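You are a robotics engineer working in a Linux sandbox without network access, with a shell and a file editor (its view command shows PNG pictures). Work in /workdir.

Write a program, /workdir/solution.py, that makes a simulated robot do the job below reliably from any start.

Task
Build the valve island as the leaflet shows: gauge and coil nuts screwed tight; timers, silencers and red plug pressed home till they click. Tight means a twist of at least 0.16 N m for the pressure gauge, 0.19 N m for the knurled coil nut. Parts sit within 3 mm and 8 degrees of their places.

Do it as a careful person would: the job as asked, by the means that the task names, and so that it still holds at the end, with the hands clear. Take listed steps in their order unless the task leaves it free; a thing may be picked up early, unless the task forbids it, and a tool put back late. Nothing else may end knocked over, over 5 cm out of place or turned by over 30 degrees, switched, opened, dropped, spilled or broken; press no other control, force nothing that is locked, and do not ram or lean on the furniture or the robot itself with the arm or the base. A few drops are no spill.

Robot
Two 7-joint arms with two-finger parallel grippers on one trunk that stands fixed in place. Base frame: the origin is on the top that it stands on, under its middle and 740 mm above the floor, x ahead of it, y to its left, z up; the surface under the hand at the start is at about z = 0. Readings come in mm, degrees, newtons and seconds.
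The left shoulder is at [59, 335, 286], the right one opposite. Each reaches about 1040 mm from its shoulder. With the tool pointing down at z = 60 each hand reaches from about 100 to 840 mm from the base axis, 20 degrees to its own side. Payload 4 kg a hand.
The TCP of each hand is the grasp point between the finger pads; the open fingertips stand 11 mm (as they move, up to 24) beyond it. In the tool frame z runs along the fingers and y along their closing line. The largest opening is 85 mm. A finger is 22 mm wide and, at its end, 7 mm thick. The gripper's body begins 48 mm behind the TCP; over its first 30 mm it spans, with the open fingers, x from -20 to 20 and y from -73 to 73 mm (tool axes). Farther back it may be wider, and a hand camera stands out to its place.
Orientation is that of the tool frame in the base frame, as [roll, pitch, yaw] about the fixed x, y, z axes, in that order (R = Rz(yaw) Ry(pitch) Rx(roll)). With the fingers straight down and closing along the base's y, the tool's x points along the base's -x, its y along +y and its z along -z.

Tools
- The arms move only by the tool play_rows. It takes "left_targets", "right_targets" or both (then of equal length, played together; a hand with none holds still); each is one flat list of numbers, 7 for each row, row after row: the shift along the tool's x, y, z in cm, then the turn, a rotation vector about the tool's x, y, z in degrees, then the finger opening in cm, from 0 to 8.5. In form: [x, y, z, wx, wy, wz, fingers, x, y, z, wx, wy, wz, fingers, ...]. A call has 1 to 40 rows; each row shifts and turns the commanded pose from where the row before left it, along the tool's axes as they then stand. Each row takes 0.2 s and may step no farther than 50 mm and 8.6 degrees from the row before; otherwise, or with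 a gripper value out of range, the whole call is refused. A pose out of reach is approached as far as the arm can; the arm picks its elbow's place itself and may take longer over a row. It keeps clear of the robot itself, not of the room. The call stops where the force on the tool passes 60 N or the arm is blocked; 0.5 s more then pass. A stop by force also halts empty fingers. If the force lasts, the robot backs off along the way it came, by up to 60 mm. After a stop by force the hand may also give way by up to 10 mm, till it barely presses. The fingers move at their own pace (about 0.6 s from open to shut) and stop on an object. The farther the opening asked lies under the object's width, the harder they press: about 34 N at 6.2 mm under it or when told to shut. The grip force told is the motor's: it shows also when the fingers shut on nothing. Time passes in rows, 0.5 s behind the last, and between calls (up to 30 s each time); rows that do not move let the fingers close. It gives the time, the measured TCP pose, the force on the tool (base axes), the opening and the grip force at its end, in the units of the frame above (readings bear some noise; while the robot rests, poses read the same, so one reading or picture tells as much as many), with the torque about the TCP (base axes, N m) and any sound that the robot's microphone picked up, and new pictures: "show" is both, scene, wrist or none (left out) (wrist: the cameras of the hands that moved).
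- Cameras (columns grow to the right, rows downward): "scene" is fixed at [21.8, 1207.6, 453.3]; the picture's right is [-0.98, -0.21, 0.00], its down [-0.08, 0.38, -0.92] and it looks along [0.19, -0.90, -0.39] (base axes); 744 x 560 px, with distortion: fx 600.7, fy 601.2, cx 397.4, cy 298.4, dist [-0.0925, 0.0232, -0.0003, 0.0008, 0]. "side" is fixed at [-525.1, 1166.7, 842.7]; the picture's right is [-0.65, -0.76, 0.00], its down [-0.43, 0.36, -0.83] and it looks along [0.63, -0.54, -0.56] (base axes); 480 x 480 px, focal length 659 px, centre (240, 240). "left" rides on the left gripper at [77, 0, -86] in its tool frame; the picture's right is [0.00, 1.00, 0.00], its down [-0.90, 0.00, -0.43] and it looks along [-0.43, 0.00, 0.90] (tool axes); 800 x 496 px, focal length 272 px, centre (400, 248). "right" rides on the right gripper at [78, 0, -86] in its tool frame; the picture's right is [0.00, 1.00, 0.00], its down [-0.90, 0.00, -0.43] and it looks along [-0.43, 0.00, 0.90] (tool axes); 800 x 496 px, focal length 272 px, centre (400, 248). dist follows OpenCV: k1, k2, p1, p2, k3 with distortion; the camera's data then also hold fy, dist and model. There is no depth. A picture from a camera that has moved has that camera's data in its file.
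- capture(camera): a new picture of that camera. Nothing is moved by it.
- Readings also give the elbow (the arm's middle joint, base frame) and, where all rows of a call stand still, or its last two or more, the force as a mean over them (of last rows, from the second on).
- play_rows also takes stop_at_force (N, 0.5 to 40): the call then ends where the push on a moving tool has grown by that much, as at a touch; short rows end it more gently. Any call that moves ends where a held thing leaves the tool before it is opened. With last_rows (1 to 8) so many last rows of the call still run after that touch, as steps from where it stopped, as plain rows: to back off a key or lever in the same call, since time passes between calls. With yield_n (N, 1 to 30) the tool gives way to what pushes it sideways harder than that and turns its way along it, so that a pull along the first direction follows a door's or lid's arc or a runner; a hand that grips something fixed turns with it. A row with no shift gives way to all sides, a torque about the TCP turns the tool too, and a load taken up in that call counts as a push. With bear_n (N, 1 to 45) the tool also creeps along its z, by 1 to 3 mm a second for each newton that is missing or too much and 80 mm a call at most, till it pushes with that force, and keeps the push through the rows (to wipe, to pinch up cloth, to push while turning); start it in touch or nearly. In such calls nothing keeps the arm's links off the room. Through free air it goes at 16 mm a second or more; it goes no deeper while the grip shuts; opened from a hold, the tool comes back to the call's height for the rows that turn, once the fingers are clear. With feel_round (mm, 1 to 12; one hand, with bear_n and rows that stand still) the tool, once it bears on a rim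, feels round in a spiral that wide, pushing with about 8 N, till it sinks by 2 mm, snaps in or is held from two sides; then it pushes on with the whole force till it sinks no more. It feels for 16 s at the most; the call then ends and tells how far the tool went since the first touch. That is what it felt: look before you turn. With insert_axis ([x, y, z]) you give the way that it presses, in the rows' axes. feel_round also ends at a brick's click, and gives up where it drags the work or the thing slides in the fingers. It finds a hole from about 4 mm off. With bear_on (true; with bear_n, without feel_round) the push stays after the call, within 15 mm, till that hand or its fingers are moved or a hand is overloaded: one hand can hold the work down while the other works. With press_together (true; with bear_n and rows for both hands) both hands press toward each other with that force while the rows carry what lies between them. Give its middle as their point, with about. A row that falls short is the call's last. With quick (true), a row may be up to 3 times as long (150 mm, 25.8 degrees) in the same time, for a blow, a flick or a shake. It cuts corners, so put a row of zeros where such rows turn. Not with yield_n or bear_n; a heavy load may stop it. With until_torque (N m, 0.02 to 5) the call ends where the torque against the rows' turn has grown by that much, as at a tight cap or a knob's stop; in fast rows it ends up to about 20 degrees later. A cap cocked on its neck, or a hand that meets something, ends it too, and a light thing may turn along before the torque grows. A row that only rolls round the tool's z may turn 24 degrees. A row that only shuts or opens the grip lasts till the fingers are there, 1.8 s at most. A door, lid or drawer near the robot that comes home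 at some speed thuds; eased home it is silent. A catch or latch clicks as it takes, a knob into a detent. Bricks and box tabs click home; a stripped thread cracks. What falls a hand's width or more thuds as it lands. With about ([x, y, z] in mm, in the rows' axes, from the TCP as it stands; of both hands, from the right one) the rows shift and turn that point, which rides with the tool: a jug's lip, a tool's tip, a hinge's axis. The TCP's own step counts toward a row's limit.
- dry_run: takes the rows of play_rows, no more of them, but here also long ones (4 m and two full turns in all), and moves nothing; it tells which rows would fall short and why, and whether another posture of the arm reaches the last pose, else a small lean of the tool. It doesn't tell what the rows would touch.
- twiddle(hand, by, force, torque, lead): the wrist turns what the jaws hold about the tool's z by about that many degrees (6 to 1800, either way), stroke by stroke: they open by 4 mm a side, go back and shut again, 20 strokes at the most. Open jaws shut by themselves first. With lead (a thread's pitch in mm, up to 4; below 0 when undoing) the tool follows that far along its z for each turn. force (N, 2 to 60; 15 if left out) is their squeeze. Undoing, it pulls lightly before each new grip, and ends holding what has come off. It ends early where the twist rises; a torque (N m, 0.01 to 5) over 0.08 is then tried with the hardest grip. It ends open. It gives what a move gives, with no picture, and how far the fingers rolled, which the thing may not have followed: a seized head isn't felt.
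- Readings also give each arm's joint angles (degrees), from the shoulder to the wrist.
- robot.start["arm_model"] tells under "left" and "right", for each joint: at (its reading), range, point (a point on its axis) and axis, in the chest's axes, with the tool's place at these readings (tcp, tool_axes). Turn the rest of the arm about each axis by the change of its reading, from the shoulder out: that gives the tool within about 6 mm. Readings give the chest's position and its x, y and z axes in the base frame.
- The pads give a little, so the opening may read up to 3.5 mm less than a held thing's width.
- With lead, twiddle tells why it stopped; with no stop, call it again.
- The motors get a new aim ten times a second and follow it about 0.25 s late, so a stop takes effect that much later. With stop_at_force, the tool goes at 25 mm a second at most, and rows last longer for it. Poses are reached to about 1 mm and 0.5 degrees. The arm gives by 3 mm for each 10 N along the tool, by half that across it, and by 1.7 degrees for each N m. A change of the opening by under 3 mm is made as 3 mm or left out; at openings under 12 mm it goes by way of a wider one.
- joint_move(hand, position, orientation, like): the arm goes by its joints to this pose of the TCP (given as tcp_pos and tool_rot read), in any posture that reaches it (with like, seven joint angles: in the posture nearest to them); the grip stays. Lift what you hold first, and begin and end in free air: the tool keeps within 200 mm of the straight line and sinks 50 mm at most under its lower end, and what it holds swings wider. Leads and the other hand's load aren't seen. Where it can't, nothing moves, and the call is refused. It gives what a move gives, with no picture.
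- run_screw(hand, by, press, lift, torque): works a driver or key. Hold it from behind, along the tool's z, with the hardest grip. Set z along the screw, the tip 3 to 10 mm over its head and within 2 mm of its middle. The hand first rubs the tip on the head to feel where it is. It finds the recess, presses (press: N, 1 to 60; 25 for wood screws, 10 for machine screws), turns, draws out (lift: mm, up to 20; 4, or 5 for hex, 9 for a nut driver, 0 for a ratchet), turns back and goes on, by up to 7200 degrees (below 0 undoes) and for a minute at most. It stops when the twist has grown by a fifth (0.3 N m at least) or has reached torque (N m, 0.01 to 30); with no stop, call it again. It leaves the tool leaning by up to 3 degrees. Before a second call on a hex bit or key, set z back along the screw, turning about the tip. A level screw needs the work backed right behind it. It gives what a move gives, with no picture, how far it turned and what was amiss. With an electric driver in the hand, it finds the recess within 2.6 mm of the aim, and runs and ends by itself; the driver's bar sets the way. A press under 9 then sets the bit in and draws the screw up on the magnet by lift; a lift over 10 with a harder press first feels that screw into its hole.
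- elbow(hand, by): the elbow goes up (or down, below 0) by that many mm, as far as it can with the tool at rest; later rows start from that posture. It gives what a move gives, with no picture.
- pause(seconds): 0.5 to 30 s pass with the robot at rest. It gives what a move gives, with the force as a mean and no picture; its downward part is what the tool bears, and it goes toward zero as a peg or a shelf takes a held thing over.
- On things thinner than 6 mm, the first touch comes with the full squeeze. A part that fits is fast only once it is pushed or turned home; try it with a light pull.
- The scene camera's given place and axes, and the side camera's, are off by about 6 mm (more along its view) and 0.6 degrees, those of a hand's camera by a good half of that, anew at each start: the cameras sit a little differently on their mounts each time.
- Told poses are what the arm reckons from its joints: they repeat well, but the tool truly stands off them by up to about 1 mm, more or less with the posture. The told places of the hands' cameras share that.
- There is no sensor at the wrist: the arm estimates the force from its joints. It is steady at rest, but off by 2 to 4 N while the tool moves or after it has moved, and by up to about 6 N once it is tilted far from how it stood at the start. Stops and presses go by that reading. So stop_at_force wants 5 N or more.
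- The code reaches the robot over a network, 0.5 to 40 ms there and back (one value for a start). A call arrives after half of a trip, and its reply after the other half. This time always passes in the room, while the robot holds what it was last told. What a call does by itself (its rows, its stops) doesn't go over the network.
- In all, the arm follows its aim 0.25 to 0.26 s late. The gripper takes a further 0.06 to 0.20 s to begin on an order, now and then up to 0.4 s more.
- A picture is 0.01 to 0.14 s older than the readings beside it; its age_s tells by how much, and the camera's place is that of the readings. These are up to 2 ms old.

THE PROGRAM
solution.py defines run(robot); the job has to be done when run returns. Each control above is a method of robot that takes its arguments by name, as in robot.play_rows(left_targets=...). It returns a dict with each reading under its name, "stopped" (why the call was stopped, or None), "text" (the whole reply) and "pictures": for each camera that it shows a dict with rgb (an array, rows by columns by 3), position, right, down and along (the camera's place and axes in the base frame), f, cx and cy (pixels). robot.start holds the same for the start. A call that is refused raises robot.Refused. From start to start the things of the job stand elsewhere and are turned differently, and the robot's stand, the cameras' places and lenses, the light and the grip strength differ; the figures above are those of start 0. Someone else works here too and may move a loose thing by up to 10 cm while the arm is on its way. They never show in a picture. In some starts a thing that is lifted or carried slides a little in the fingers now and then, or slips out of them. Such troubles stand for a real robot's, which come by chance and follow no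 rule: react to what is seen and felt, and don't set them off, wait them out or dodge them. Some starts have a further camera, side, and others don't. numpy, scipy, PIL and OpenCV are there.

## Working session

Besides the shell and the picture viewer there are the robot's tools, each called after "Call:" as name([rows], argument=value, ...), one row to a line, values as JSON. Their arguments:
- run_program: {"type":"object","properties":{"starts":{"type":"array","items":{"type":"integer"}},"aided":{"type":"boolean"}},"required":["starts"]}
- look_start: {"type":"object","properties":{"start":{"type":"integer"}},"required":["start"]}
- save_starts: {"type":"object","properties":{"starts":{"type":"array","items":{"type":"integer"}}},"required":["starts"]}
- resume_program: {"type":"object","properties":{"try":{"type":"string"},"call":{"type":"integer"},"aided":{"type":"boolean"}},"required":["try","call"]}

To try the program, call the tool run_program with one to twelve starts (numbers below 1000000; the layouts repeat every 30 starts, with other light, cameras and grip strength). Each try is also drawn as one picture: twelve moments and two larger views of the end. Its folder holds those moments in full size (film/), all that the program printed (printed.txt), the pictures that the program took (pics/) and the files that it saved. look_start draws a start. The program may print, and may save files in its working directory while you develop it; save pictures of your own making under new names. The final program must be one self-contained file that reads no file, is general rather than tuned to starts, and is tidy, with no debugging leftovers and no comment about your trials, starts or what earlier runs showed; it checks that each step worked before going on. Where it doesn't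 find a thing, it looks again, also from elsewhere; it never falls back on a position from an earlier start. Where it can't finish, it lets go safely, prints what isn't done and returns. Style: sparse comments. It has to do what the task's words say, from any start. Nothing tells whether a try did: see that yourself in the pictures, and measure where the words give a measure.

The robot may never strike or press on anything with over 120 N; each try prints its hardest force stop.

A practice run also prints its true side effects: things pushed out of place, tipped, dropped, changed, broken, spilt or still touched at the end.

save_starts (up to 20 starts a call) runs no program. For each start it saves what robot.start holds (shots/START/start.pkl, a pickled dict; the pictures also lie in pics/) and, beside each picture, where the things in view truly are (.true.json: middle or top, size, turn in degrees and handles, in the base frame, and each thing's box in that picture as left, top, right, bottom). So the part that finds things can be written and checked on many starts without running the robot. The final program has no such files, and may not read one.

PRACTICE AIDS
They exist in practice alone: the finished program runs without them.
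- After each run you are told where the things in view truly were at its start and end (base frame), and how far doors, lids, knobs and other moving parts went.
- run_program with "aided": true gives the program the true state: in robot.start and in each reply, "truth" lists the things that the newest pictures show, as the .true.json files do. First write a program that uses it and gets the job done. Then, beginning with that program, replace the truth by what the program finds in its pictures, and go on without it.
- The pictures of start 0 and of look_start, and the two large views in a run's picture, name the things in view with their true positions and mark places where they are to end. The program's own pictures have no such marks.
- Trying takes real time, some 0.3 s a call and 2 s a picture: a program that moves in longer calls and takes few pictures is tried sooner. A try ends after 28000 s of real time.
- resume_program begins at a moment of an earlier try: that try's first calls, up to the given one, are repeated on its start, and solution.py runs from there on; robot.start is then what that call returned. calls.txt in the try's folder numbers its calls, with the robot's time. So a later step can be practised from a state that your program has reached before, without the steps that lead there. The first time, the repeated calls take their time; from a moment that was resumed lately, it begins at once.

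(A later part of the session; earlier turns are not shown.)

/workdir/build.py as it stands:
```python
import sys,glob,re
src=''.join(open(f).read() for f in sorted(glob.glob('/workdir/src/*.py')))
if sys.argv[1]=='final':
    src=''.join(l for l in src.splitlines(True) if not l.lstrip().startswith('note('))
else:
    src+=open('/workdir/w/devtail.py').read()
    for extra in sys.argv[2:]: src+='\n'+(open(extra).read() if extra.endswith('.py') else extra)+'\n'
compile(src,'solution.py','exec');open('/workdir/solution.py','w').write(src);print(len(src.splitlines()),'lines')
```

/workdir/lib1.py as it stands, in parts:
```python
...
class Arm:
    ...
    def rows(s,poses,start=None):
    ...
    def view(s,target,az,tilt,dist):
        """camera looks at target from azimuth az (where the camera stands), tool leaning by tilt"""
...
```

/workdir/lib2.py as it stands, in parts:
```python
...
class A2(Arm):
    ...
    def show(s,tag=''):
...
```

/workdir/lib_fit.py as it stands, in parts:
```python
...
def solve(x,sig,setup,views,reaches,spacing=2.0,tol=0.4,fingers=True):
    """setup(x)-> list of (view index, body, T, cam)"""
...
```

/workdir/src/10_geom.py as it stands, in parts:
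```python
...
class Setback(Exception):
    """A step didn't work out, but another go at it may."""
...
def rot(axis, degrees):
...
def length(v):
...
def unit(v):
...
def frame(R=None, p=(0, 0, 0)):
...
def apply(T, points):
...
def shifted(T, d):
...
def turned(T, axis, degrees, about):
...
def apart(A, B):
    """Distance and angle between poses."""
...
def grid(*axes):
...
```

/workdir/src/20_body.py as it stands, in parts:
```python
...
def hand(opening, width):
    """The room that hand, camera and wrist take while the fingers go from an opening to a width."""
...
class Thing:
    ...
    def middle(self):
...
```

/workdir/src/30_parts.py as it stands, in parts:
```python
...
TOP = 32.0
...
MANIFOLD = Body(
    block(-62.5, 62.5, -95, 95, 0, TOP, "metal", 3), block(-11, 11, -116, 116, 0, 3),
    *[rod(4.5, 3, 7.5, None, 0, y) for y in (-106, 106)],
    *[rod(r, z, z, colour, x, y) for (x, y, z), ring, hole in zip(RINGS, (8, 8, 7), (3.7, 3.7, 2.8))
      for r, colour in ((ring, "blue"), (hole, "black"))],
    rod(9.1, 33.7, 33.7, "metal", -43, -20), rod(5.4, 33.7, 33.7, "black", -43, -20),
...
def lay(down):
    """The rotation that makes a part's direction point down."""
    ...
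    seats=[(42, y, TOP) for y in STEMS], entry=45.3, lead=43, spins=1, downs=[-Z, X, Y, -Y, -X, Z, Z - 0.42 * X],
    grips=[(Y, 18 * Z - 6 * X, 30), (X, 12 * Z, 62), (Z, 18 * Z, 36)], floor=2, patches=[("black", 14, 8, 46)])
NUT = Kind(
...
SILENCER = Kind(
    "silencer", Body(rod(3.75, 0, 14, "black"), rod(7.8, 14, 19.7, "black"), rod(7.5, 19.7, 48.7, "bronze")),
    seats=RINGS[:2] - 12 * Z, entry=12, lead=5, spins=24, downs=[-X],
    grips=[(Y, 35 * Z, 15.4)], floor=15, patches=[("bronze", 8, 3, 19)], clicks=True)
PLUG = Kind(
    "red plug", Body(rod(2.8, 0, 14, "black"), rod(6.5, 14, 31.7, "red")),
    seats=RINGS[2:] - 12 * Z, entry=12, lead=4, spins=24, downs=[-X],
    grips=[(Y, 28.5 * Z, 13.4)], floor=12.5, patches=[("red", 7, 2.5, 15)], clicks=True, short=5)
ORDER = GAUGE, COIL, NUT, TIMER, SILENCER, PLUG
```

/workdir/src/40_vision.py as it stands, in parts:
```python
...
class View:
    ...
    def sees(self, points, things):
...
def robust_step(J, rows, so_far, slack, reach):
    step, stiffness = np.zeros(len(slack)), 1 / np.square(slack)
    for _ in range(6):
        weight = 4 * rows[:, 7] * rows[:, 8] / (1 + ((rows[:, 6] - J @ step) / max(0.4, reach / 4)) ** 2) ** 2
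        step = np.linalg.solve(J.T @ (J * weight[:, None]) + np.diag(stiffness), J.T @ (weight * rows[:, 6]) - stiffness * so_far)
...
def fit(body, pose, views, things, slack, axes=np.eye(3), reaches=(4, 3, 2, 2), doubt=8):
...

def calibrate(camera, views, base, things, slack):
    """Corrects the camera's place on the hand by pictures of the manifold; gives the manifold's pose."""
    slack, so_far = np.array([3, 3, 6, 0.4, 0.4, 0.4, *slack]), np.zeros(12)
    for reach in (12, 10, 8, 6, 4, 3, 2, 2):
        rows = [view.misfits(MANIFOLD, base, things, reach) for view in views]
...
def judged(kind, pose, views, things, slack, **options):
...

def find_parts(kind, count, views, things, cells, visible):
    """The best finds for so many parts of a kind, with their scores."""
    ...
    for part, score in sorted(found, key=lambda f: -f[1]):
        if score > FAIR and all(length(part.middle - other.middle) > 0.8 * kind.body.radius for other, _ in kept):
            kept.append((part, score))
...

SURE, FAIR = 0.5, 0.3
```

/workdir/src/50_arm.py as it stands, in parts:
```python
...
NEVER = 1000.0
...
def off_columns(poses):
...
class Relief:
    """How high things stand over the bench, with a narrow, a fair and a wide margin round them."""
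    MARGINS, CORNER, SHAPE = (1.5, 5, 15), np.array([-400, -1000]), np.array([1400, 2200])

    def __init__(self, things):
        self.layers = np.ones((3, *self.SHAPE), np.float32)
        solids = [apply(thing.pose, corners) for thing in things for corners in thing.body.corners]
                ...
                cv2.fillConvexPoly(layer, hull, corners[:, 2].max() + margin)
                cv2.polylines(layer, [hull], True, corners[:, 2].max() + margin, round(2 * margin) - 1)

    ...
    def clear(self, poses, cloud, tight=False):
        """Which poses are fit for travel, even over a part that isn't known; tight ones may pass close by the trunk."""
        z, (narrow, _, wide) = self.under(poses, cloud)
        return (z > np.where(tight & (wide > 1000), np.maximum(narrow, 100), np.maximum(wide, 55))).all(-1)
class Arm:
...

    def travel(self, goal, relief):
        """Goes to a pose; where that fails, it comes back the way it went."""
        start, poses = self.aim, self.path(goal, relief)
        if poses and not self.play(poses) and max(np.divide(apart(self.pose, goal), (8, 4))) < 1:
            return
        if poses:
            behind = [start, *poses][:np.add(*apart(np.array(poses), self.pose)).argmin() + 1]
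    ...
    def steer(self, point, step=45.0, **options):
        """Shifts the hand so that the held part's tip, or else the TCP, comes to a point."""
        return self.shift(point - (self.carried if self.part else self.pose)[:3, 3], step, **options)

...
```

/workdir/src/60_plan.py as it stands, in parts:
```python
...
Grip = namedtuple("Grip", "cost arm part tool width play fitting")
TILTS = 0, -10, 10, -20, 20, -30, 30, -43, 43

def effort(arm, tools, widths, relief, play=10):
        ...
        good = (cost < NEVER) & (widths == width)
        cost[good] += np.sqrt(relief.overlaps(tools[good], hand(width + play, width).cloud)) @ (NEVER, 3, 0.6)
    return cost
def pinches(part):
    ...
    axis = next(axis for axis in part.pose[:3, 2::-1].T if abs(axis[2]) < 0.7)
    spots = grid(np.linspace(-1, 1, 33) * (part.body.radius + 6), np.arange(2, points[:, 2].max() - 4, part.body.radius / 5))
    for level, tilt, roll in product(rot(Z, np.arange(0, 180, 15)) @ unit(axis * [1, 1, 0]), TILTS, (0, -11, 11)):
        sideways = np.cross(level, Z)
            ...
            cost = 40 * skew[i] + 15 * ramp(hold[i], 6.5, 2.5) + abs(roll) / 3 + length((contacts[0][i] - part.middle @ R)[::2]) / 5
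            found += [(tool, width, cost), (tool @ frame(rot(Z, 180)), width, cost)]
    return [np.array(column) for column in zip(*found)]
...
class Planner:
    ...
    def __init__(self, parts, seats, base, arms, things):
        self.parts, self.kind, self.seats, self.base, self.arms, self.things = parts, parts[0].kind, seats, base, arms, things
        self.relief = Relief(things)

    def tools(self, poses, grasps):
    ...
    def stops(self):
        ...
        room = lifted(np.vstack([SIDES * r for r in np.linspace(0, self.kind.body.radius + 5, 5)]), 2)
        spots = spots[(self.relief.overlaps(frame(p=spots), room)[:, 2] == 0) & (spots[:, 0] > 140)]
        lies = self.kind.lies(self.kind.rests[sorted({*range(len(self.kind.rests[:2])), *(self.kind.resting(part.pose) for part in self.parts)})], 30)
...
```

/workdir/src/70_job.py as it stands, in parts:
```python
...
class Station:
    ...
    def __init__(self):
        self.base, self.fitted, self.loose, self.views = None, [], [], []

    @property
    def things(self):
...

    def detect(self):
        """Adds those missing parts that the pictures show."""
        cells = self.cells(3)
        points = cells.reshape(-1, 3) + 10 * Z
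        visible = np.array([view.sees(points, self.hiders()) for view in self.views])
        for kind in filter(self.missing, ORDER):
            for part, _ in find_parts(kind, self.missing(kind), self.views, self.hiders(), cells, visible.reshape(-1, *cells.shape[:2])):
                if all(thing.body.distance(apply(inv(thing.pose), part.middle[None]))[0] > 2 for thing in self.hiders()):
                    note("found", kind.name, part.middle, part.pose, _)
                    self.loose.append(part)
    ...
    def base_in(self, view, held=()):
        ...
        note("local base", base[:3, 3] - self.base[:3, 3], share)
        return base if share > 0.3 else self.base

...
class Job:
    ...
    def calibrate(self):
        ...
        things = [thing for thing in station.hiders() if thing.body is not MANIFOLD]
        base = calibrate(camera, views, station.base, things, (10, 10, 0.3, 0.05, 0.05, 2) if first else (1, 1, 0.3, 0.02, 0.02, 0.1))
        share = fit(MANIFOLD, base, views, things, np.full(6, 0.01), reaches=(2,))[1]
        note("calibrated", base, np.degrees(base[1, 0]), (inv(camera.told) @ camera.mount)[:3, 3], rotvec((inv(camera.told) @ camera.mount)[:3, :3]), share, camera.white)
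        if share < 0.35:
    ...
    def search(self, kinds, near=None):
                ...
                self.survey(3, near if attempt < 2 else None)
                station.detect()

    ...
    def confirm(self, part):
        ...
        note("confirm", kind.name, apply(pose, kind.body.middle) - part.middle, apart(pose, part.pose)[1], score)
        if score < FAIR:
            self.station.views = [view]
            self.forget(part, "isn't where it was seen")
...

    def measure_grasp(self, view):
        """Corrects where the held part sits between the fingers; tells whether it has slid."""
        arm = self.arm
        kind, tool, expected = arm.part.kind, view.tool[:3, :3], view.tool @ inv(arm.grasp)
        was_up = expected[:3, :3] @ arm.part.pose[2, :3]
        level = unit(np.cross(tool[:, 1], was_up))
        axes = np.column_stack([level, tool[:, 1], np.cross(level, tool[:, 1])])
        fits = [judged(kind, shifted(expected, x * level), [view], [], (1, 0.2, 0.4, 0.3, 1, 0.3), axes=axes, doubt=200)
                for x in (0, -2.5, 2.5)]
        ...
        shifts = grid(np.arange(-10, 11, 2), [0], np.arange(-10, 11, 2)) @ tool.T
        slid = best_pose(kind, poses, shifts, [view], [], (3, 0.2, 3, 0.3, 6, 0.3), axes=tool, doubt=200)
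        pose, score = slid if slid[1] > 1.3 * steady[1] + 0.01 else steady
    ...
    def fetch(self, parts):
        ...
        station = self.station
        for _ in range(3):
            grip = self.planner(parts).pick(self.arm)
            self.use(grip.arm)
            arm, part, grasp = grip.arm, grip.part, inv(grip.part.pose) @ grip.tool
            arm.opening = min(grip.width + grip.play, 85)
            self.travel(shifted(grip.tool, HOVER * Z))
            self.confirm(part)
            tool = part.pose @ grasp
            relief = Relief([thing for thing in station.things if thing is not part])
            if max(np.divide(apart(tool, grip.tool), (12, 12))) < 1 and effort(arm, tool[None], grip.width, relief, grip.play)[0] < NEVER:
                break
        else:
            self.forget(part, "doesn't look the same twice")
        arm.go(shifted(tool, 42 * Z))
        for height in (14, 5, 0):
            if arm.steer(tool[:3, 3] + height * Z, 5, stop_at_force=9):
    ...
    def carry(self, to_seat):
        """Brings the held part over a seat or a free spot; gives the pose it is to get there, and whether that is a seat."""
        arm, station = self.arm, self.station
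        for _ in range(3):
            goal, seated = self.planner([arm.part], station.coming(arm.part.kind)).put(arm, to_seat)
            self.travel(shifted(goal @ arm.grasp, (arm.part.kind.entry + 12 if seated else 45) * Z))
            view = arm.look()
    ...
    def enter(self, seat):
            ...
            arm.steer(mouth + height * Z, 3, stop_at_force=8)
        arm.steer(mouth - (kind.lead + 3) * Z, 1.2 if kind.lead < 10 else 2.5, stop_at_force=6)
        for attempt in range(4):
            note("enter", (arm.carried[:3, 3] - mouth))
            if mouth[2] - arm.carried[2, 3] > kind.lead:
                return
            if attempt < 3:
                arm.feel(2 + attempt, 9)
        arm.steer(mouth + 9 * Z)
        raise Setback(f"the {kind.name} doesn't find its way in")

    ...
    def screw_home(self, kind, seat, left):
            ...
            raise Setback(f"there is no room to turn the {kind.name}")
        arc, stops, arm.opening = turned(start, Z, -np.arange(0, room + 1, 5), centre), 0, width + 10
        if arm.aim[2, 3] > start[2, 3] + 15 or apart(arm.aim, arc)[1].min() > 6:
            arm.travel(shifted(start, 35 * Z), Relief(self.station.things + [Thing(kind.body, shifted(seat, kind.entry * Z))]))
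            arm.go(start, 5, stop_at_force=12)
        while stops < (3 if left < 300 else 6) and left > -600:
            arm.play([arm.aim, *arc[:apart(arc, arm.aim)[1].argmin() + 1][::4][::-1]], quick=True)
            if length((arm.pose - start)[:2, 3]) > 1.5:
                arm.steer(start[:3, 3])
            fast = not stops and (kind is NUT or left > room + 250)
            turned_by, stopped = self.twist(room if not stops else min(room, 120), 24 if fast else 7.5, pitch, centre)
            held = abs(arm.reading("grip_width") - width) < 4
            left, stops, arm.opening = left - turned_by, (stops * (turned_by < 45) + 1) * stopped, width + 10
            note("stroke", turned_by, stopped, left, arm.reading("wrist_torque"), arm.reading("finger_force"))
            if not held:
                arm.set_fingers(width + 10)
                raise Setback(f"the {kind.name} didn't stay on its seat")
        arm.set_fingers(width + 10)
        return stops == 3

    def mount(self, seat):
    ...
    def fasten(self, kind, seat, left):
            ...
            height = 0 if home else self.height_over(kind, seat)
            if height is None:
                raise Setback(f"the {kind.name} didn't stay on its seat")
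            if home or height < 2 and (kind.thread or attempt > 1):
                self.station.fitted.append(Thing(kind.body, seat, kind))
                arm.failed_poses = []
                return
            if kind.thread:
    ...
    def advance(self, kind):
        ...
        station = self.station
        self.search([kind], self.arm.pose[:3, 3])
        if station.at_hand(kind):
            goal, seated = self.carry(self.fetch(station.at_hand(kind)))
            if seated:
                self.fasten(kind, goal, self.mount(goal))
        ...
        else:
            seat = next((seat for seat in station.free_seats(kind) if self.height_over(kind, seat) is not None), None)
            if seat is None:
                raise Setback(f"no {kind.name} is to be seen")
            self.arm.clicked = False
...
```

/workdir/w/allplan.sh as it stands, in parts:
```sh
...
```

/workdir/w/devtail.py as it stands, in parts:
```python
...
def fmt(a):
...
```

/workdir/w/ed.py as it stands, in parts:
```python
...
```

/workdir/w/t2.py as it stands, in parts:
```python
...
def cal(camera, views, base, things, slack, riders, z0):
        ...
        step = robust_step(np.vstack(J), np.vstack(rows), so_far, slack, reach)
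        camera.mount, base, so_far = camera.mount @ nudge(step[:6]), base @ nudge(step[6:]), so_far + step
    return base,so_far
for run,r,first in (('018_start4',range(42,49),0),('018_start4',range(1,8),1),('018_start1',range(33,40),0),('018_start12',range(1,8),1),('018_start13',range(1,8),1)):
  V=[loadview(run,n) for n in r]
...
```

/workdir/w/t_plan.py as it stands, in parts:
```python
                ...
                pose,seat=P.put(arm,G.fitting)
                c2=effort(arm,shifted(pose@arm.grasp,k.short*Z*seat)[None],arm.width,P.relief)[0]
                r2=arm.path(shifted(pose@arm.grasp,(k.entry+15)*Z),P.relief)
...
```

View /workdir/m.png

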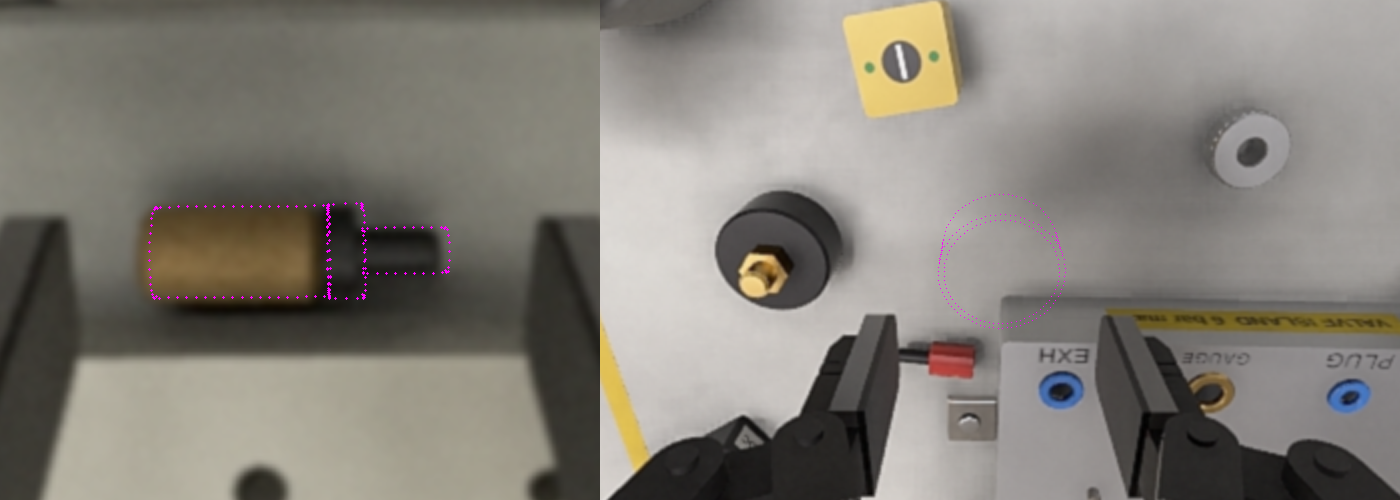

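```bash
cd /workdir && cat > w/t3.py <<'E'
exec(open('/workdir/w/v.py').read())
def mk(sched):
  def robust_step(J, rows, so_far, slack, reach):
    step, stiffness = np.zeros(len(slack)), 1 / np.square(slack)
    for wide in sched:
        weight = 4 * rows[:, 7] * rows[:, 8] / (1 + ((rows[:, 6] - J @ step) / (wide*max(0.4, reach / 4))) ** 2) ** 2
        step = np.linalg.solve(J.T @ (J * weight[:, None]) + np.diag(stiffness), J.T @ (weight * rows[:, 6]) - stiffness * so_far)
    return step
  return robust_step
R=[]
for f in sorted(glob.glob('runs/018_start*/log.txt')):
    run=f.split('/')[1]
    for l in open(f):
        if l.startswith('view'): n=int(l.split()[1])
        if l.startswith('confirm'):
            v=loadview(run,n);S=station(v.d);p=min(S.loose,key=lambda p:length((p.middle-v.tool[:3,3]-15*v.tool[:3,2])[:2]))
            out=[]
            for sched in ((1,)*6,(3,2,1.5,1,1,1),(2,1.5,1,1,1,1)):
                robust_step=mk(sched)
                pose,s=judged(p.kind,p.pose,[v],S.hiders(but=p),(2,2,.3,.5,.5,4));out.append((apply(pose,p.body.middle),s))
            R.append([o[1] for o in out])
            if max(length(out[0][0]-o[0]) for o in out)>0.4: print(run,n,p.kind.name,*['%s %.2f'%((o[0]-p.middle).round(1),o[1]) for o in out])
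print(np.mean(R,0),len(R))
E
python w/t3.py
```

```text
018_start13 16 pressure gauge [ 1.2 -0.1  0. ] 0.00 [ 1.8 -1.5  0. ] 0.00 [ 1.6 -1.7  0. ] 0.00
018_start13 20 pressure gauge [-0.3 -0.1 -0.7] 0.42 [-0.4 -0.1 -0.7] 0.42 [-1.2 -0.1 -0.2] 0.43
018_start28 53 silencer [ 0.3  0.2 -0. ] 0.02 [-1.  -0.4 -0. ] 0.03 [ 0.3  0.2 -0. ] 0.02
018_start4 36 silencer [-0.5 -0.4  0. ] 0.28 [-1.8 -0.3  0.1] 0.28 [-1.5 -0.3  0.1] 0.28
018_start4 40 silencer [-0.2 -0.6  0.1] 0.26 [-1.3 -0.6  0. ] 0.34 [-1.3 -0.6  0. ] 0.34
[0.52 0.52 0.52] 103
```

```bash
cd /workdir && cp -r src w/src_018 && python - <<'E'
exec(open('w/ed.py').read())
# coil grip, plug depth
sub('30',"(X, 12 * Z, 62)","(X, 12 * Z - 16 * X, 62)")
sub('30',"entry=12, lead=4, spins=24, downs=[-X],\n    grips=[(Y, 28.5 * Z, 13.4)], floor=12.5, patches=[(\"red\", 7, 2.5, 15)], clicks=True, short=5)",
 "entry=12, lead=2.5, spins=24, downs=[-X],\n    grips=[(Y, 28.5 * Z, 13.4)], floor=12.5, patches=[(\"red\", 7, 2.5, 15)], clicks=True, short=7)")
# graduated fit, calibration from several guesses
sub('40',"""    for _ in range(6):
        weight = 4 * rows[:, 7] * rows[:, 8] / (1 + ((rows[:, 6] - J @ step) / max(0.4, reach / 4)) ** 2) ** 2""",
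"""    for scale in np.array([2, 1.5, 1, 1, 1, 1]) * max(0.4, reach / 4):
        weight = 4 * rows[:, 7] * rows[:, 8] / (1 + ((rows[:, 6] - J @ step) / scale) ** 2) ** 2""")
sub('40','''def calibrate(camera, views, base, things, slack):
    """Corrects the camera's place on the hand by pictures of the manifold; gives the manifold's pose."""
    slack, so_far = np.array([3, 3, 6, 0.4, 0.4, 0.4, *slack]), np.zeros(12)
''','''def calibrate(camera, views, base, things, slack, guess):
    """The camera's place on the hand and the manifold's pose by pictures of that, and the share of its edges found."""
    slack, so_far = np.array([3, 3, 6, 0.4, 0.4, 0.4, *slack]), np.pad(guess, (0, 9))
    camera.mount = camera.told @ frame(p=guess)
''')
sub('40',"""so_far + step
    return base
""","""so_far + step
    return camera.mount, base, fit(MANIFOLD, base, views, things, np.full(6, 0.01), reaches=(2,))[1]
""")
sub('70',"""        base = calibrate(camera, views, station.base, things, (10, 10, 0.3, 0.05, 0.05, 2) if first else (1, 1, 0.3, 0.02, 0.02, 0.1))
        share = fit(MANIFOLD, base, views, things, np.full(6, 0.01), reaches=(2,))[1]
""","""        slack = (10, 10, 0.3, 0.05, 0.05, 2) if first else (1, 1, 0.3, 0.02, 0.02, 0.1)
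        fits = [calibrate(camera, views, station.base, things, slack, guess) for guess in grid((-3, 3), (-3, 3), (-10, 0, 10))]
        note("  guesses", np.array([f[2] for f in fits]))
        camera.mount, base, share = max(fits, key=lambda f: f[2])
""")
# thresholds
sub('40',"def find_parts(kind, count, views, things, cells, visible):","def find_parts(kind, count, views, things, cells, visible, least):")
sub('40',"if score > FAIR and all(","if score > least and all(")
sub('40',"SURE, FAIR = 0.5, 0.3","SURE, FAIR, FAINT = 0.5, 0.3, 0.2")
sub('70',"""    def detect(self):
        \"\"\"Adds those missing parts that the pictures show.\"\"\"""","""    def detect(self, least):
        \"\"\"Adds those missing parts that the pictures show with some least score.\"\"\"""")
sub('70',"""        visible = np.array([view.sees(points, self.hiders()) for view in self.views])
        for kind in filter(self.missing, ORDER):
            for part, _ in find_parts(kind, self.missing(kind), self.views, self.hiders(), cells, visible.reshape(-1, *cells.shape[:2])):
""","""        visible = np.array([view.sees(points, self.hiders()) for view in self.views])
        for kind in filter(self.missing, ORDER):
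            masks = visible.reshape(-1, *cells.shape[:2])
            for part, _ in find_parts(kind, self.missing(kind), self.views, self.hiders(), cells, masks, least):
""")
sub('70',"station.detect()","station.detect(FAIR if attempt < 3 else FAINT)")
sub('70',"        if score < FAIR:\n            self.station.views","        if score < FAINT:\n            self.station.views")
sub('70',"return base if share > 0.3 else self.base","return base if share > 0.15 else self.base")
# relief with a bare layer
sub('50','''    """How high things stand over the bench, with a narrow, a fair and a wide margin round them."""
    MARGINS, CORNER, SHAPE = (1.5, 5, 15),''','''    """How high things stand over the bench: as they are, and with a narrow, a fair and a wide margin round them."""
    MARGINS, CORNER, SHAPE = (0.5, 1.5, 5, 15),''')
sub('50',"np.ones((3, *self.SHAPE)","np.ones((4, *self.SHAPE)")
sub('50',"round(2 * margin) - 1)","max(1, round(2 * margin) - 1))")
sub('50',"z, (narrow, _, wide) = ","z, (_, narrow, _, wide) = ")
sub('60',"@ (NEVER, 3, 0.6)","@ (NEVER, 20, 3, 0.6)")
sub('60',"room)[:, 2] == 0)","room)[:, -1] == 0)")
# pinches square to the part
sub('60',"""    for level, tilt, roll in product(rot(Z, np.arange(0, 180, 15)) @ unit(axis * [1, 1, 0]), TILTS, (0, -11, 11)):""",
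"""    turns = np.arange(0, 180, 15) if part.kind.round and abs(part.pose[2, 2]) > 0.7 else np.array([-7, 0, 7, 83, 90, 97])
    for level, tilt, roll in product(rot(Z, turns) @ unit(axis * [1, 1, 0]), TILTS, (0, -11, 11)):""")
sub('60',"np.linspace(-1, 1, 33)","np.linspace(-1, 1, 49)")
sub('60',"TILTS = 0, -10, 10, -20, 20, -30, 30, -43, 43","TILTS = 0, -8, 8, -15, 15, -22, 22, -30, 30, -43, 43")
# a part that lies on the manifold is no obstacle to its own seat
sub('60',"""        self.relief = Relief(things)
""","""        self.relief = Relief([thing for thing in things if [thing] != parts])
""")
# posture
sub('50','''    def travel(self, goal, relief):
        """Goes to a pose; where that fails, it comes back the way it went."""
        start, poses = self.aim, self.path(goal, relief)
        if poses and not self.play(poses) and max(np.divide(apart(self.pose, goal), (8, 4))) < 1:
            return
''','''    def straighten(self, relief):
        """Brings the elbow upright again where the arm has let it swing far out, or even over the shoulder."""
        if abs(self.reading("joint angles")[2]) > 50:
            self.last = self.robot.elbow(hand=self.side, by=400)
            note("played", self, [self.aim], {}, quiet=True)
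        self.aim = self.pose
        if abs(self.reading("joint angles")[2]) > 75:
            high = self.above(np.clip(self.joints(self.aim)[0], -50, 50), 310, 330)
            self.play(self.path(high, relief) or [])
            if apart(self.pose, high)[0] < 40:
                like = np.insert(self.joints(self.pose), 2, 0) * [-self.outward, 1, 1, 1, self.outward, 1, self.outward]
                self.last = self.robot.joint_move(hand=self.side, position=list(self.reading("tcp_pos")),
                                                  orientation=list(self.reading("tool_rot")), like=like.tolist())
                note("played", self, [self.aim], {}, quiet=True)
                self.aim = self.pose

    def travel(self, goal, relief):
        """Goes to a pose; where that fails, it comes back the way it went."""
        self.straighten(relief)
        start, poses = self.aim, self.path(goal, relief)
        if poses and not self.play(poses) and max(np.divide(apart(self.pose, goal), (8, 4))) < 1:
            return
''')
sub('50','''        return self.shift(point - (self.carried if self.part else self.pose)[:3, 3], step, **options)''',
'''        self.aim = frame(self.aim[:3, :3], self.pose[:3, 3])
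        return self.shift(point - (self.carried if self.part else self.pose)[:3, 3], step, **options)''')
E
python - <<'E'
exec(open('/workdir/w/ed.py').read())
sub('70','''        arm.steer(mouth - (kind.lead + 3) * Z, 1.2 if kind.lead < 10 else 2.5, stop_at_force=6)
        for attempt in range(4):
            note("enter", (arm.carried[:3, 3] - mouth))
            if mouth[2] - arm.carried[2, 3] > kind.lead:
                return
            if attempt < 3:
                arm.feel(2 + attempt, 9)
        arm.steer(mouth + 9 * Z)
''','''        for _ in range(3):
            arm.steer(mouth - (kind.lead + 3) * Z, 1.2 if kind.lead < 10 else 2.5, stop_at_force=6)
            note("enter", (arm.carried[:3, 3] - mouth))
            if not -kind.lead < arm.carried[2, 3] - mouth[2] or abs(arm.carried[2, 3] - mouth[2]) < 1:
                break
        for radius in (2, 3, 4, None):
            if mouth[2] - arm.carried[2, 3] > kind.lead:
                return
            if radius:
                arm.feel(radius, 9)
                note("enter", (arm.carried[:3, 3] - mouth), "felt")
                if self.measure_grasp(arm.look()):
                    break
        arm.steer(mouth + 12 * Z)
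''')
E
grep -n "def screw_home" -A32 src/70_job.py | head -5
```

```text
363:    def screw_home(self, kind, seat, left):
364-        """Screws a part down till it stops the hand again and again, or the fingers slip round it.
365-
366-        Tells whether it stopped where its thread should end.
367-        """
```

```bash
cd /workdir && python - <<'E'
exec(open('/workdir/w/ed.py').read())
s=open('src/70_job.py').read()
a=s.index("        for _ in range(3):\n            arm.steer(mouth - ");b=s.index("        arm.steer(mouth + 12 * Z)")
s=s[:a]+'''        for radius in (0, 0, 0, 2, 3, 4):
            if radius:
                arm.feel(radius, 9)
            else:
                arm.steer(mouth - (kind.lead + 3) * Z, 1.2 if kind.lead < 10 else 2.5, stop_at_force=6)
            note("enter", (arm.carried[:3, 3] - mouth), "felt" * bool(radius))
            if radius and kind.clicks and self.measure_grasp(arm.look(), self.station.hiders()):
                break
            if mouth[2] - arm.carried[2, 3] > kind.lead:
                return
'''+s[b:]
open('src/70_job.py','w').write(s)
sub('70',"def measure_grasp(self, view):","def measure_grasp(self, view, things=()):")
sub('70',"[view], [], (1, 0.2","[view], things, (1, 0.2")
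sub('70',"[view], [], (3, 0.2","[view], things, (3, 0.2")
sub('70','''        arc, stops, arm.opening = turned(start, Z, -np.arange(0, room + 1, 5), centre), 0, width + 10
''','''        arc, stops, misses, arm.opening = turned(start, Z, -np.arange(0, room + 1, 5), centre), 0, 0, width + 10
''')
sub('70','''            if length((arm.pose - start)[:2, 3]) > 1.5:
                arm.steer(start[:3, 3])
''','''            if apart(arm.pose, start)[0] > 1.5:
                arm.aim = arm.pose
                arm.go(start)
''')
sub('70','''            left, stops, arm.opening = left - turned_by, (stops * (turned_by < 45) + 1) * stopped, width + 10
            note("stroke", turned_by, stopped, left, arm.reading("wrist_torque"), arm.reading("finger_force"))
            if not held:
                arm.set_fingers(width + 10)
                raise Setback(f"the {kind.name} didn't stay on its seat")
        arm.set_fingers(width + 10)
        return stops == 3
''','''            left, stops = left - turned_by * held, (stops * (turned_by < 45) + 1) * stopped * held
            misses, arm.opening = (misses + 1) * (not held), width + 10
            note("stroke", turned_by, stopped, left, arm.reading("wrist_torque"), arm.reading("finger_force"), "MISS" * misses)
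            if misses:
                arm.set_fingers(width + 10)
        arm.set_fingers(width + 10)
        if misses:
            self.station.pending = None
            raise Setback(f"the {kind.name} didn't stay on its seat")
        return stops == 3
''')
sub('70',"while stops < (3 if left < 300 else 6) and left > -600:","while stops < (3 if left < 300 else 6) and left > -600 and misses < 2:")
sub('70','''        self.base, self.fitted, self.loose, self.views = None, [], [], []
''','''        self.base, self.fitted, self.loose, self.views = None, [], [], []
        self.pending = None  # A seat on which a part stands that isn't fast yet.
''')
sub('70','''            if height is None:
                raise Setback(f"the {kind.name} didn't stay on its seat")
''','''            if height is None:
                station.pending = None
                raise Setback(f"the {kind.name} didn't stay on its seat")
''')
sub('70','''        arm = self.arm
        for attempt in range(4):
            home =''','''        arm, station = self.arm, self.station
        station.pending = seat
        for attempt in range(4):
            home =''')
sub('70','''                self.station.fitted.append(Thing(kind.body, seat, kind))
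                arm.failed_poses = []
''','''                station.fitted.append(Thing(kind.body, seat, kind))
                station.pending, arm.failed_poses = None, []
''')
sub('70','''        self.search([kind], self.arm.pose[:3, 3])
        if station.at_hand(kind):
            goal, seated = self.carry(self.fetch(station.at_hand(kind)))
''','''        if station.pending is None:
            self.search([kind], self.arm.pose[:3, 3])
        if station.pending is None and station.at_hand(kind):
            strays = [part for part in station.at_hand(kind) if part.middle[2] > TOP]
            goal, seated = self.carry(self.fetch(strays[:1] or station.at_hand(kind)))
''')
sub('70','''            seat = next((seat for seat in station.free_seats(kind) if self.height_over(kind, seat) is not None), None)
            if seat is None:
''','''            taken = (seat for seat in station.free_seats(kind) if self.height_over(kind, seat) is not None)
            seat = next(taken, None) if station.pending is None else station.pending
            if seat is None:
''')
E
cat > w/t_p13.py <<'E'
__name__='x'
exec(open('/workdir/w/t_plan.py').read())
exec(open('/workdir/w/v.py').read())
VERBOSE=1
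for run,call,kind in (('018_start13',None,SILENCER),('018_start17',442,PLUG),('018_start28',531,SILENCER),('018_start1',None,PLUG)):
    st=int(run.split('start')[1]);rb=R(st);arms=[Arm(rb,s) for s in ('left','right')];arms[0].toll=8
    cs=sorted(int(f.split('state')[1][:-4]) for f in glob.glob(f'runs/{run}/state*.pkl'))
    if st==1: v=loadview(run,20);S=station(v.d)
    else: S=station(dict(state=pickle.load(open(f'runs/{run}/state{call or cs[-1]}.pkl','rb'))))
    if st==28: S.loose.append(Thing(SILENCER.body,frame(lay(-X)@rot(Z,0),(171,309,41)) if 0 else frame(np.column_stack([[0,0,1.],np.cross(unit(np.array([-.43,-.9,0])),Z),unit(np.array([-.43,-.9,0]))]),(171.2,309.2,41)),SILENCER))
    t=time.time()
    try:
        P=Planner(S.at_hand(kind),S.free_seats(kind),S.base,arms,S.things);G=P.pick(arms[1]);print(P.direct[arms[0]].min(),P.direct[arms[1]].min())
    except Setback as e: print(e)
    print(run,'%.1fs'%(time.time()-t))
E
python w/t_p13.py
```

```text
pick right silencer [137.99, 301.84, 7.93] cost 1019.21 <[136.5, 327.2, 19.2] z[0.01, -0.96, -0.26] x[-0.27, -0.26, 0.93]> [86.0, 101.0, 0.0, -11.0, 153.0, -175.0] 15.40 10
there is no way to take the silencer where it lies
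018_start13 0.8s
pick right red plug [279.24, 432.98, 6.5] cost 98.86 <[277.2, 444.6, 29.5] z[-0.07, 0.37, -0.93] x[-0.16, 0.91, 0.37]> [70.0, 73.0, 35.0, 13.0, 54.0, -36.0] 5 5
26.05969855593603 4.284859976328234
018_start17 0.9s
pick right silencer [160.7, 287.23, 41.0] cost 94.79 <[159.9, 287.6, 61.1] z[-0.13, 0.06, -0.99] x[0.89, -0.43, -0.14]> [77.0, 55.0, 66.0, 9.0, 58.0, 98.0] 49 5
18.12767792148176 4.114908564404747
018_start28 2.8s
pick right red plug [335.18, 219.97, 6.5] cost 112.66 <[349.3, 240.2, 28.6] z[-0.08, -0.11, -0.99] x[0.57, 0.81, -0.14]> [63.0, 67.0, 44.0, 1.0, 77.0, 7.0] 13 5
10.461725057913084 2.456617240562057
018_start1 1.1s
```

```bash
cd /workdir && cat > w/t_p13b.py <<'E'
__name__='x'
exec(open('/workdir/w/t_plan.py').read())
exec(open('/workdir/w/v.py').read())
run='018_start13';rb=R(13);arms=[Arm(rb,s) for s in ('left','right')]
cs=sorted(int(f.split('state')[1][:-4]) for f in glob.glob(f'runs/{run}/state*.pkl'))
for c in (cs[1],cs[-1]):
  S=station(dict(state=pickle.load(open(f'runs/{run}/state{c}.pkl','rb'))))
  p=min(S.at_hand(SILENCER),key=lambda p:length(p.middle-[138,302,8]))
  tools,widths,cost=pinches(p);rel=Relief([t for t in S.things if t is not p and t.kind is not SILENCER])
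  ov=np.zeros((len(tools),4),int)
  for w in np.unique(widths): ov[widths==w]=rel.overlaps(tools[widths==w],hand(w+5,w).cloud)
  oc=np.minimum(off_columns(tools),off_columns(shifted(tools,90*Z)));st=np.array([a.strain(tools) for a in arms])
  i=np.argsort(ov[:,0]*1.5+np.maximum(-oc,0)+ 50*(st.min(0)-1000*(oc<0)>=1000))[:8]
  print(c,len(tools))
  for j in i: print(fmt(tools[j]),widths[j],'%.0f'%cost[j],ov[j],'%.1f'%oc[j],st[:,j].round(),arms[1].joints(tools[j]).round())
E
python w/t_p13b.py
```

```text
Traceback (most recent call last):
  File "/workdir/w/t_p13b.py", line 8, in <module>
    p=min(S.at_hand(SILENCER),key=lambda p:length(p.middle-[138,302,8]))
ValueError: min() iterable argument is empty
```

```bash
cd /workdir && sed -i 's/(cs\[1\],cs\[-1\])/(cs[2],cs[-1])/' w/t_p13b.py && python w/t_p13b.py
```

```text
32 3754
<[134.5, 302.0, 26.6] z[-0.37, 0.02, -0.93] x[0.93, -0.05, -0.37]> 49 12 [  0   5  24 149] 6.7 [2009.    1.] [73. 64. 55. 23. 68. 66.]
<[133.2, 302.1, 26.6] z[-0.37, 0.02, -0.93] x[0.93, -0.05, -0.37]> 49 16 [  0   6  24 154] 5.5 [2010.    2.] [73. 64. 55. 23. 68. 66.]
<[138.4, 302.0, 26.6] z[-0.37, 0.07, -0.93] x[0.91, -0.17, -0.37]> 49 17 [  1   7  25 130] 10.6 [1008.    0.] [73. 63. 59. 25. 63. 71.]
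<[139.7, 301.8, 26.6] z[-0.37, 0.07, -0.93] x[0.91, -0.17, -0.37]> 49 12 [  2   9  28 131] 11.9 [1008.    0.] [72. 63. 59. 25. 63. 71.]
<[135.8, 302.0, 26.6] z[-0.37, 0.02, -0.93] x[0.93, -0.05, -0.37]> 49 7 [  2   8  31 150] 8.0 [2009.    1.] [73. 64. 55. 23. 68. 66.]
<[137.1, 301.9, 26.6] z[-0.37, 0.02, -0.93] x[0.93, -0.05, -0.37]> 49 6 [  3   9  33 147] 9.3 [2009.    1.] [73. 64. 55. 23. 68. 66.]
<[141.0, 301.5, 26.6] z[-0.37, 0.07, -0.93] x[0.91, -0.17, -0.37]> 49 9 [  3   9  31 136] 13.2 [1007.    0.] [72. 63. 59. 25. 63. 71.]
<[142.3, 301.3, 26.6] z[-0.37, 0.07, -0.93] x[0.91, -0.17, -0.37]> 49 4 [  5  11  36 138] 14.5 [1007.    0.] [72. 63. 59. 25. 63. 70.]
372 3754
<[134.5, 301.9, 26.6] z[-0.37, -0.02, -0.93] x[0.93, 0.06, -0.37]> 49 15 [  6  14  41 197] 5.7 [2010.    2.] [73. 66. 50. 22. 73. 62.]
<[134.5, 305.5, 26.2] z[-0.38, -0.17, -0.91] x[0.93, -0.05, -0.37]> 50 18 [  7   8  27 157] 2.5 [1010.    4.] [74. 76. 28. 19. 92. 74.]
<[137.1, 305.5, 26.2] z[-0.38, -0.17, -0.91] x[0.93, -0.05, -0.37]> 50 18 [  9  11  32 147] 5.1 [1009.    3.] [74. 77. 27. 19. 92. 74.]
<[135.8, 305.5, 26.2] z[-0.38, -0.17, -0.91] x[0.93, -0.05, -0.37]> 50 18 [  9   9  29 151] 3.8 [1010.    4.] [74. 77. 27. 19. 92. 74.]
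<[135.8, 301.9, 26.6] z[-0.37, -0.02, -0.93] x[0.93, 0.06, -0.37]> 49 10 [  9  16  39 191] 7.1 [2009.    1.] [73. 66. 50. 22. 73. 62.]
<[138.9, 305.4, 26.2] z[-0.4, -0.12, -0.91] x[0.91, -0.17, -0.37]> 50 18 [  9  12  35 145] 9.1 [1007.    1.] [73. 74. 34. 20. 86. 78.]
<[137.6, 305.6, 26.2] z[-0.4, -0.12, -0.91] x[0.91, -0.17, -0.37]> 50 19 [  9  10  34 145] 7.8 [1008.    1.] [73. 73. 35. 20. 86. 78.]
<[139.8, 301.8, 26.2] z[-0.25, 0.05, -0.97] x[0.95, -0.17, -0.26]> 49 6 [  9  13  47 161] -0.6 [3012. 1004.] [76. 61. 60. 17. 61. 77.]
```

```bash
cd /workdir && python - <<'E'
exec(open('/workdir/w/ed.py').read())
sub('60',"""            found += [(tool, width, cost), (tool @ frame(rot(Z, 180)), width, cost)]""",
"""            found += [(tool @ frame(rot(Z, flip)), width, cost + 15 * (width < 10)) for flip in (0, 180)]""")
E
cat > w/t_p13c.py <<'E'
__name__='x'
exec(open('/workdir/w/t_plan.py').read())
exec(open('/workdir/w/v.py').read())
VERBOSE=1
run='018_start13';rb=R(13);arms=[Arm(rb,s) for s in ('left','right')];arms[0].toll=8
S=station(dict(state=pickle.load(open(f'runs/{run}/state32.pkl','rb'))))
for p in S.at_hand(SILENCER):
    t=time.time();print(hemmed_in(p,arms,S.things,S.coming(p.kind,True)),time.time()-t)
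Planner([p],S.free_seats(p.kind),S.base,arms,S.things).pick(arms[1])
E
python w/t_p13c.py; bash w/allplan.sh > w/plan0.txt; cut -c1-220 w/plan0.txt | grep -E "FAIL|early|!|^13|^28|^4 |^17|^6 |Error"
```

```text
hemmed silencer [170.03, 338.82, 7.78] 20.22 20.91
False 0.5681419372558594
hemmed silencer [137.99, 301.84, 7.93] 81.47 1005.12
True 0.3530416488647461
pick right silencer [137.99, 301.84, 7.93] cost 147.16 <[134.5, 302.0, 26.6] z[-0.37, 0.02, -0.93] x[0.93, -0.05, -0.37]> [73.0, 64.0, 55.0, 23.0, 68.0, 66.0] 49 5
1 16  early red plug r102| r^1/0 r15/8| r0/6 r0/6 r0/9| r0/10 r0/10 r0/10| r0/5 r0/5 r0/15| r14/13 r*0/0 r5/8| r5/20 8s
4 16 | r3/2| r0/6 r0/6 r13/9| r0/10 r1/10 r5/10| r0/5 r0/5 r4/14| r*12/2 r5/10 r^7/0 l13/18| r*0/1 r9/1073 24s
6 16 | r0/2| r0/6 r4/6 r*11/2 r0/9| r0/10 r0/10 r0/10| r0/5 r2/5 r6/8| r*3/0 r5/10 r^4/0 l14/18| r*2/0 r9/1073 16s
13 16  early silencer r102| r0/2| r0/6 r0/6 l11/22| r0/10 r0/10 r14/10| r0/5 r2/5 r13/7| r5/10 r^11/0 l13/18| r^8/1 r9/1073 23s
17 16 | r^4/3 r11/5| r0/6 r0/6 r10/9| r0/10 r3/10 r11/10| r1/5 r^1/0 r0/6 r^3/0 r0/6| r*0/0 r8/5 l^12/8 l13/18| l*9/8 r9/1073 34s
28 16 | r^0/0 r10/6| r0/6 r^0/0 r0/6 r^4/4 r0/9| r0/10 r0/10 r2/10| r0/5 r2/5 r14/8| r15/14 r^16/1 l13/18| l^8/9 r9/1073 22s
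```

```bash
cd /workdir && python - <<'E'
exec(open('/workdir/w/ed.py').read())
sub('60',"@ (NEVER, 20, 3, 0.6)","@ (NEVER, 45, 3, 0.6)")
sub('w/t_plan.py',"arm.width,P.relief)[0]","arm.width,P.relief,k.play if seat else 10)[0]")
E
(python w/t_plan.py 0 0 4 6 13 > w/p0.txt &  python w/t_plan.py 0 1 13 17 1 > w/p1.txt; wait; cat w/p0.txt w/p1.txt); python build.py dev
```

```text
4 16 | r3/2| r0/6 r0/6 r13/9| r0/10 r1/10 r5/10| r0/6 r0/5 r4/14| r*12/2 r5/10 r^7/0 l13/18| r*0/1 r9/22 35s
6 16 | r0/2| r0/6 r4/6 r*11/2 r0/9| r0/10 r0/10 r0/10| r0/5 r2/5 r6/7| r*3/0 r5/10 r^4/0 l14/18| r*2/0 r9/22 23s
13 16  early silencer r102| r0/2| r0/6 r0/6 l11/22| r0/10 r0/10 r14/10| r0/5 r2/5 r13/7| r5/10 r^11/0 l13/18| r^8/1 r9/22 35s
13 16  early silencer r202| r0/2| r0/6 r0/6 l11/22| r0/10 r0/10 r14/10| r0/5 r2/5 r13/7| r5/10 r^10/0 l13/18| l^11/8 r9/22 38s
17 16 | r^1/0 r11/5| r0/6 r0/6 r10/9| r0/10 r3/10 r11/10| r1/5 r^1/0 r0/6 r^3/0 r0/6| r*20/0 r8/5 l^12/8 l13/18| l^14/8 r10/22 47s
1 16  early red plug r155| r^1/0 r15/8| r0/6 r0/6 r0/9| r0/10 r0/10 r0/10| r0/5 r0/6 r0/15| r6/13 r*12/2 r5/8| r5/10 8s
1630 lines
```

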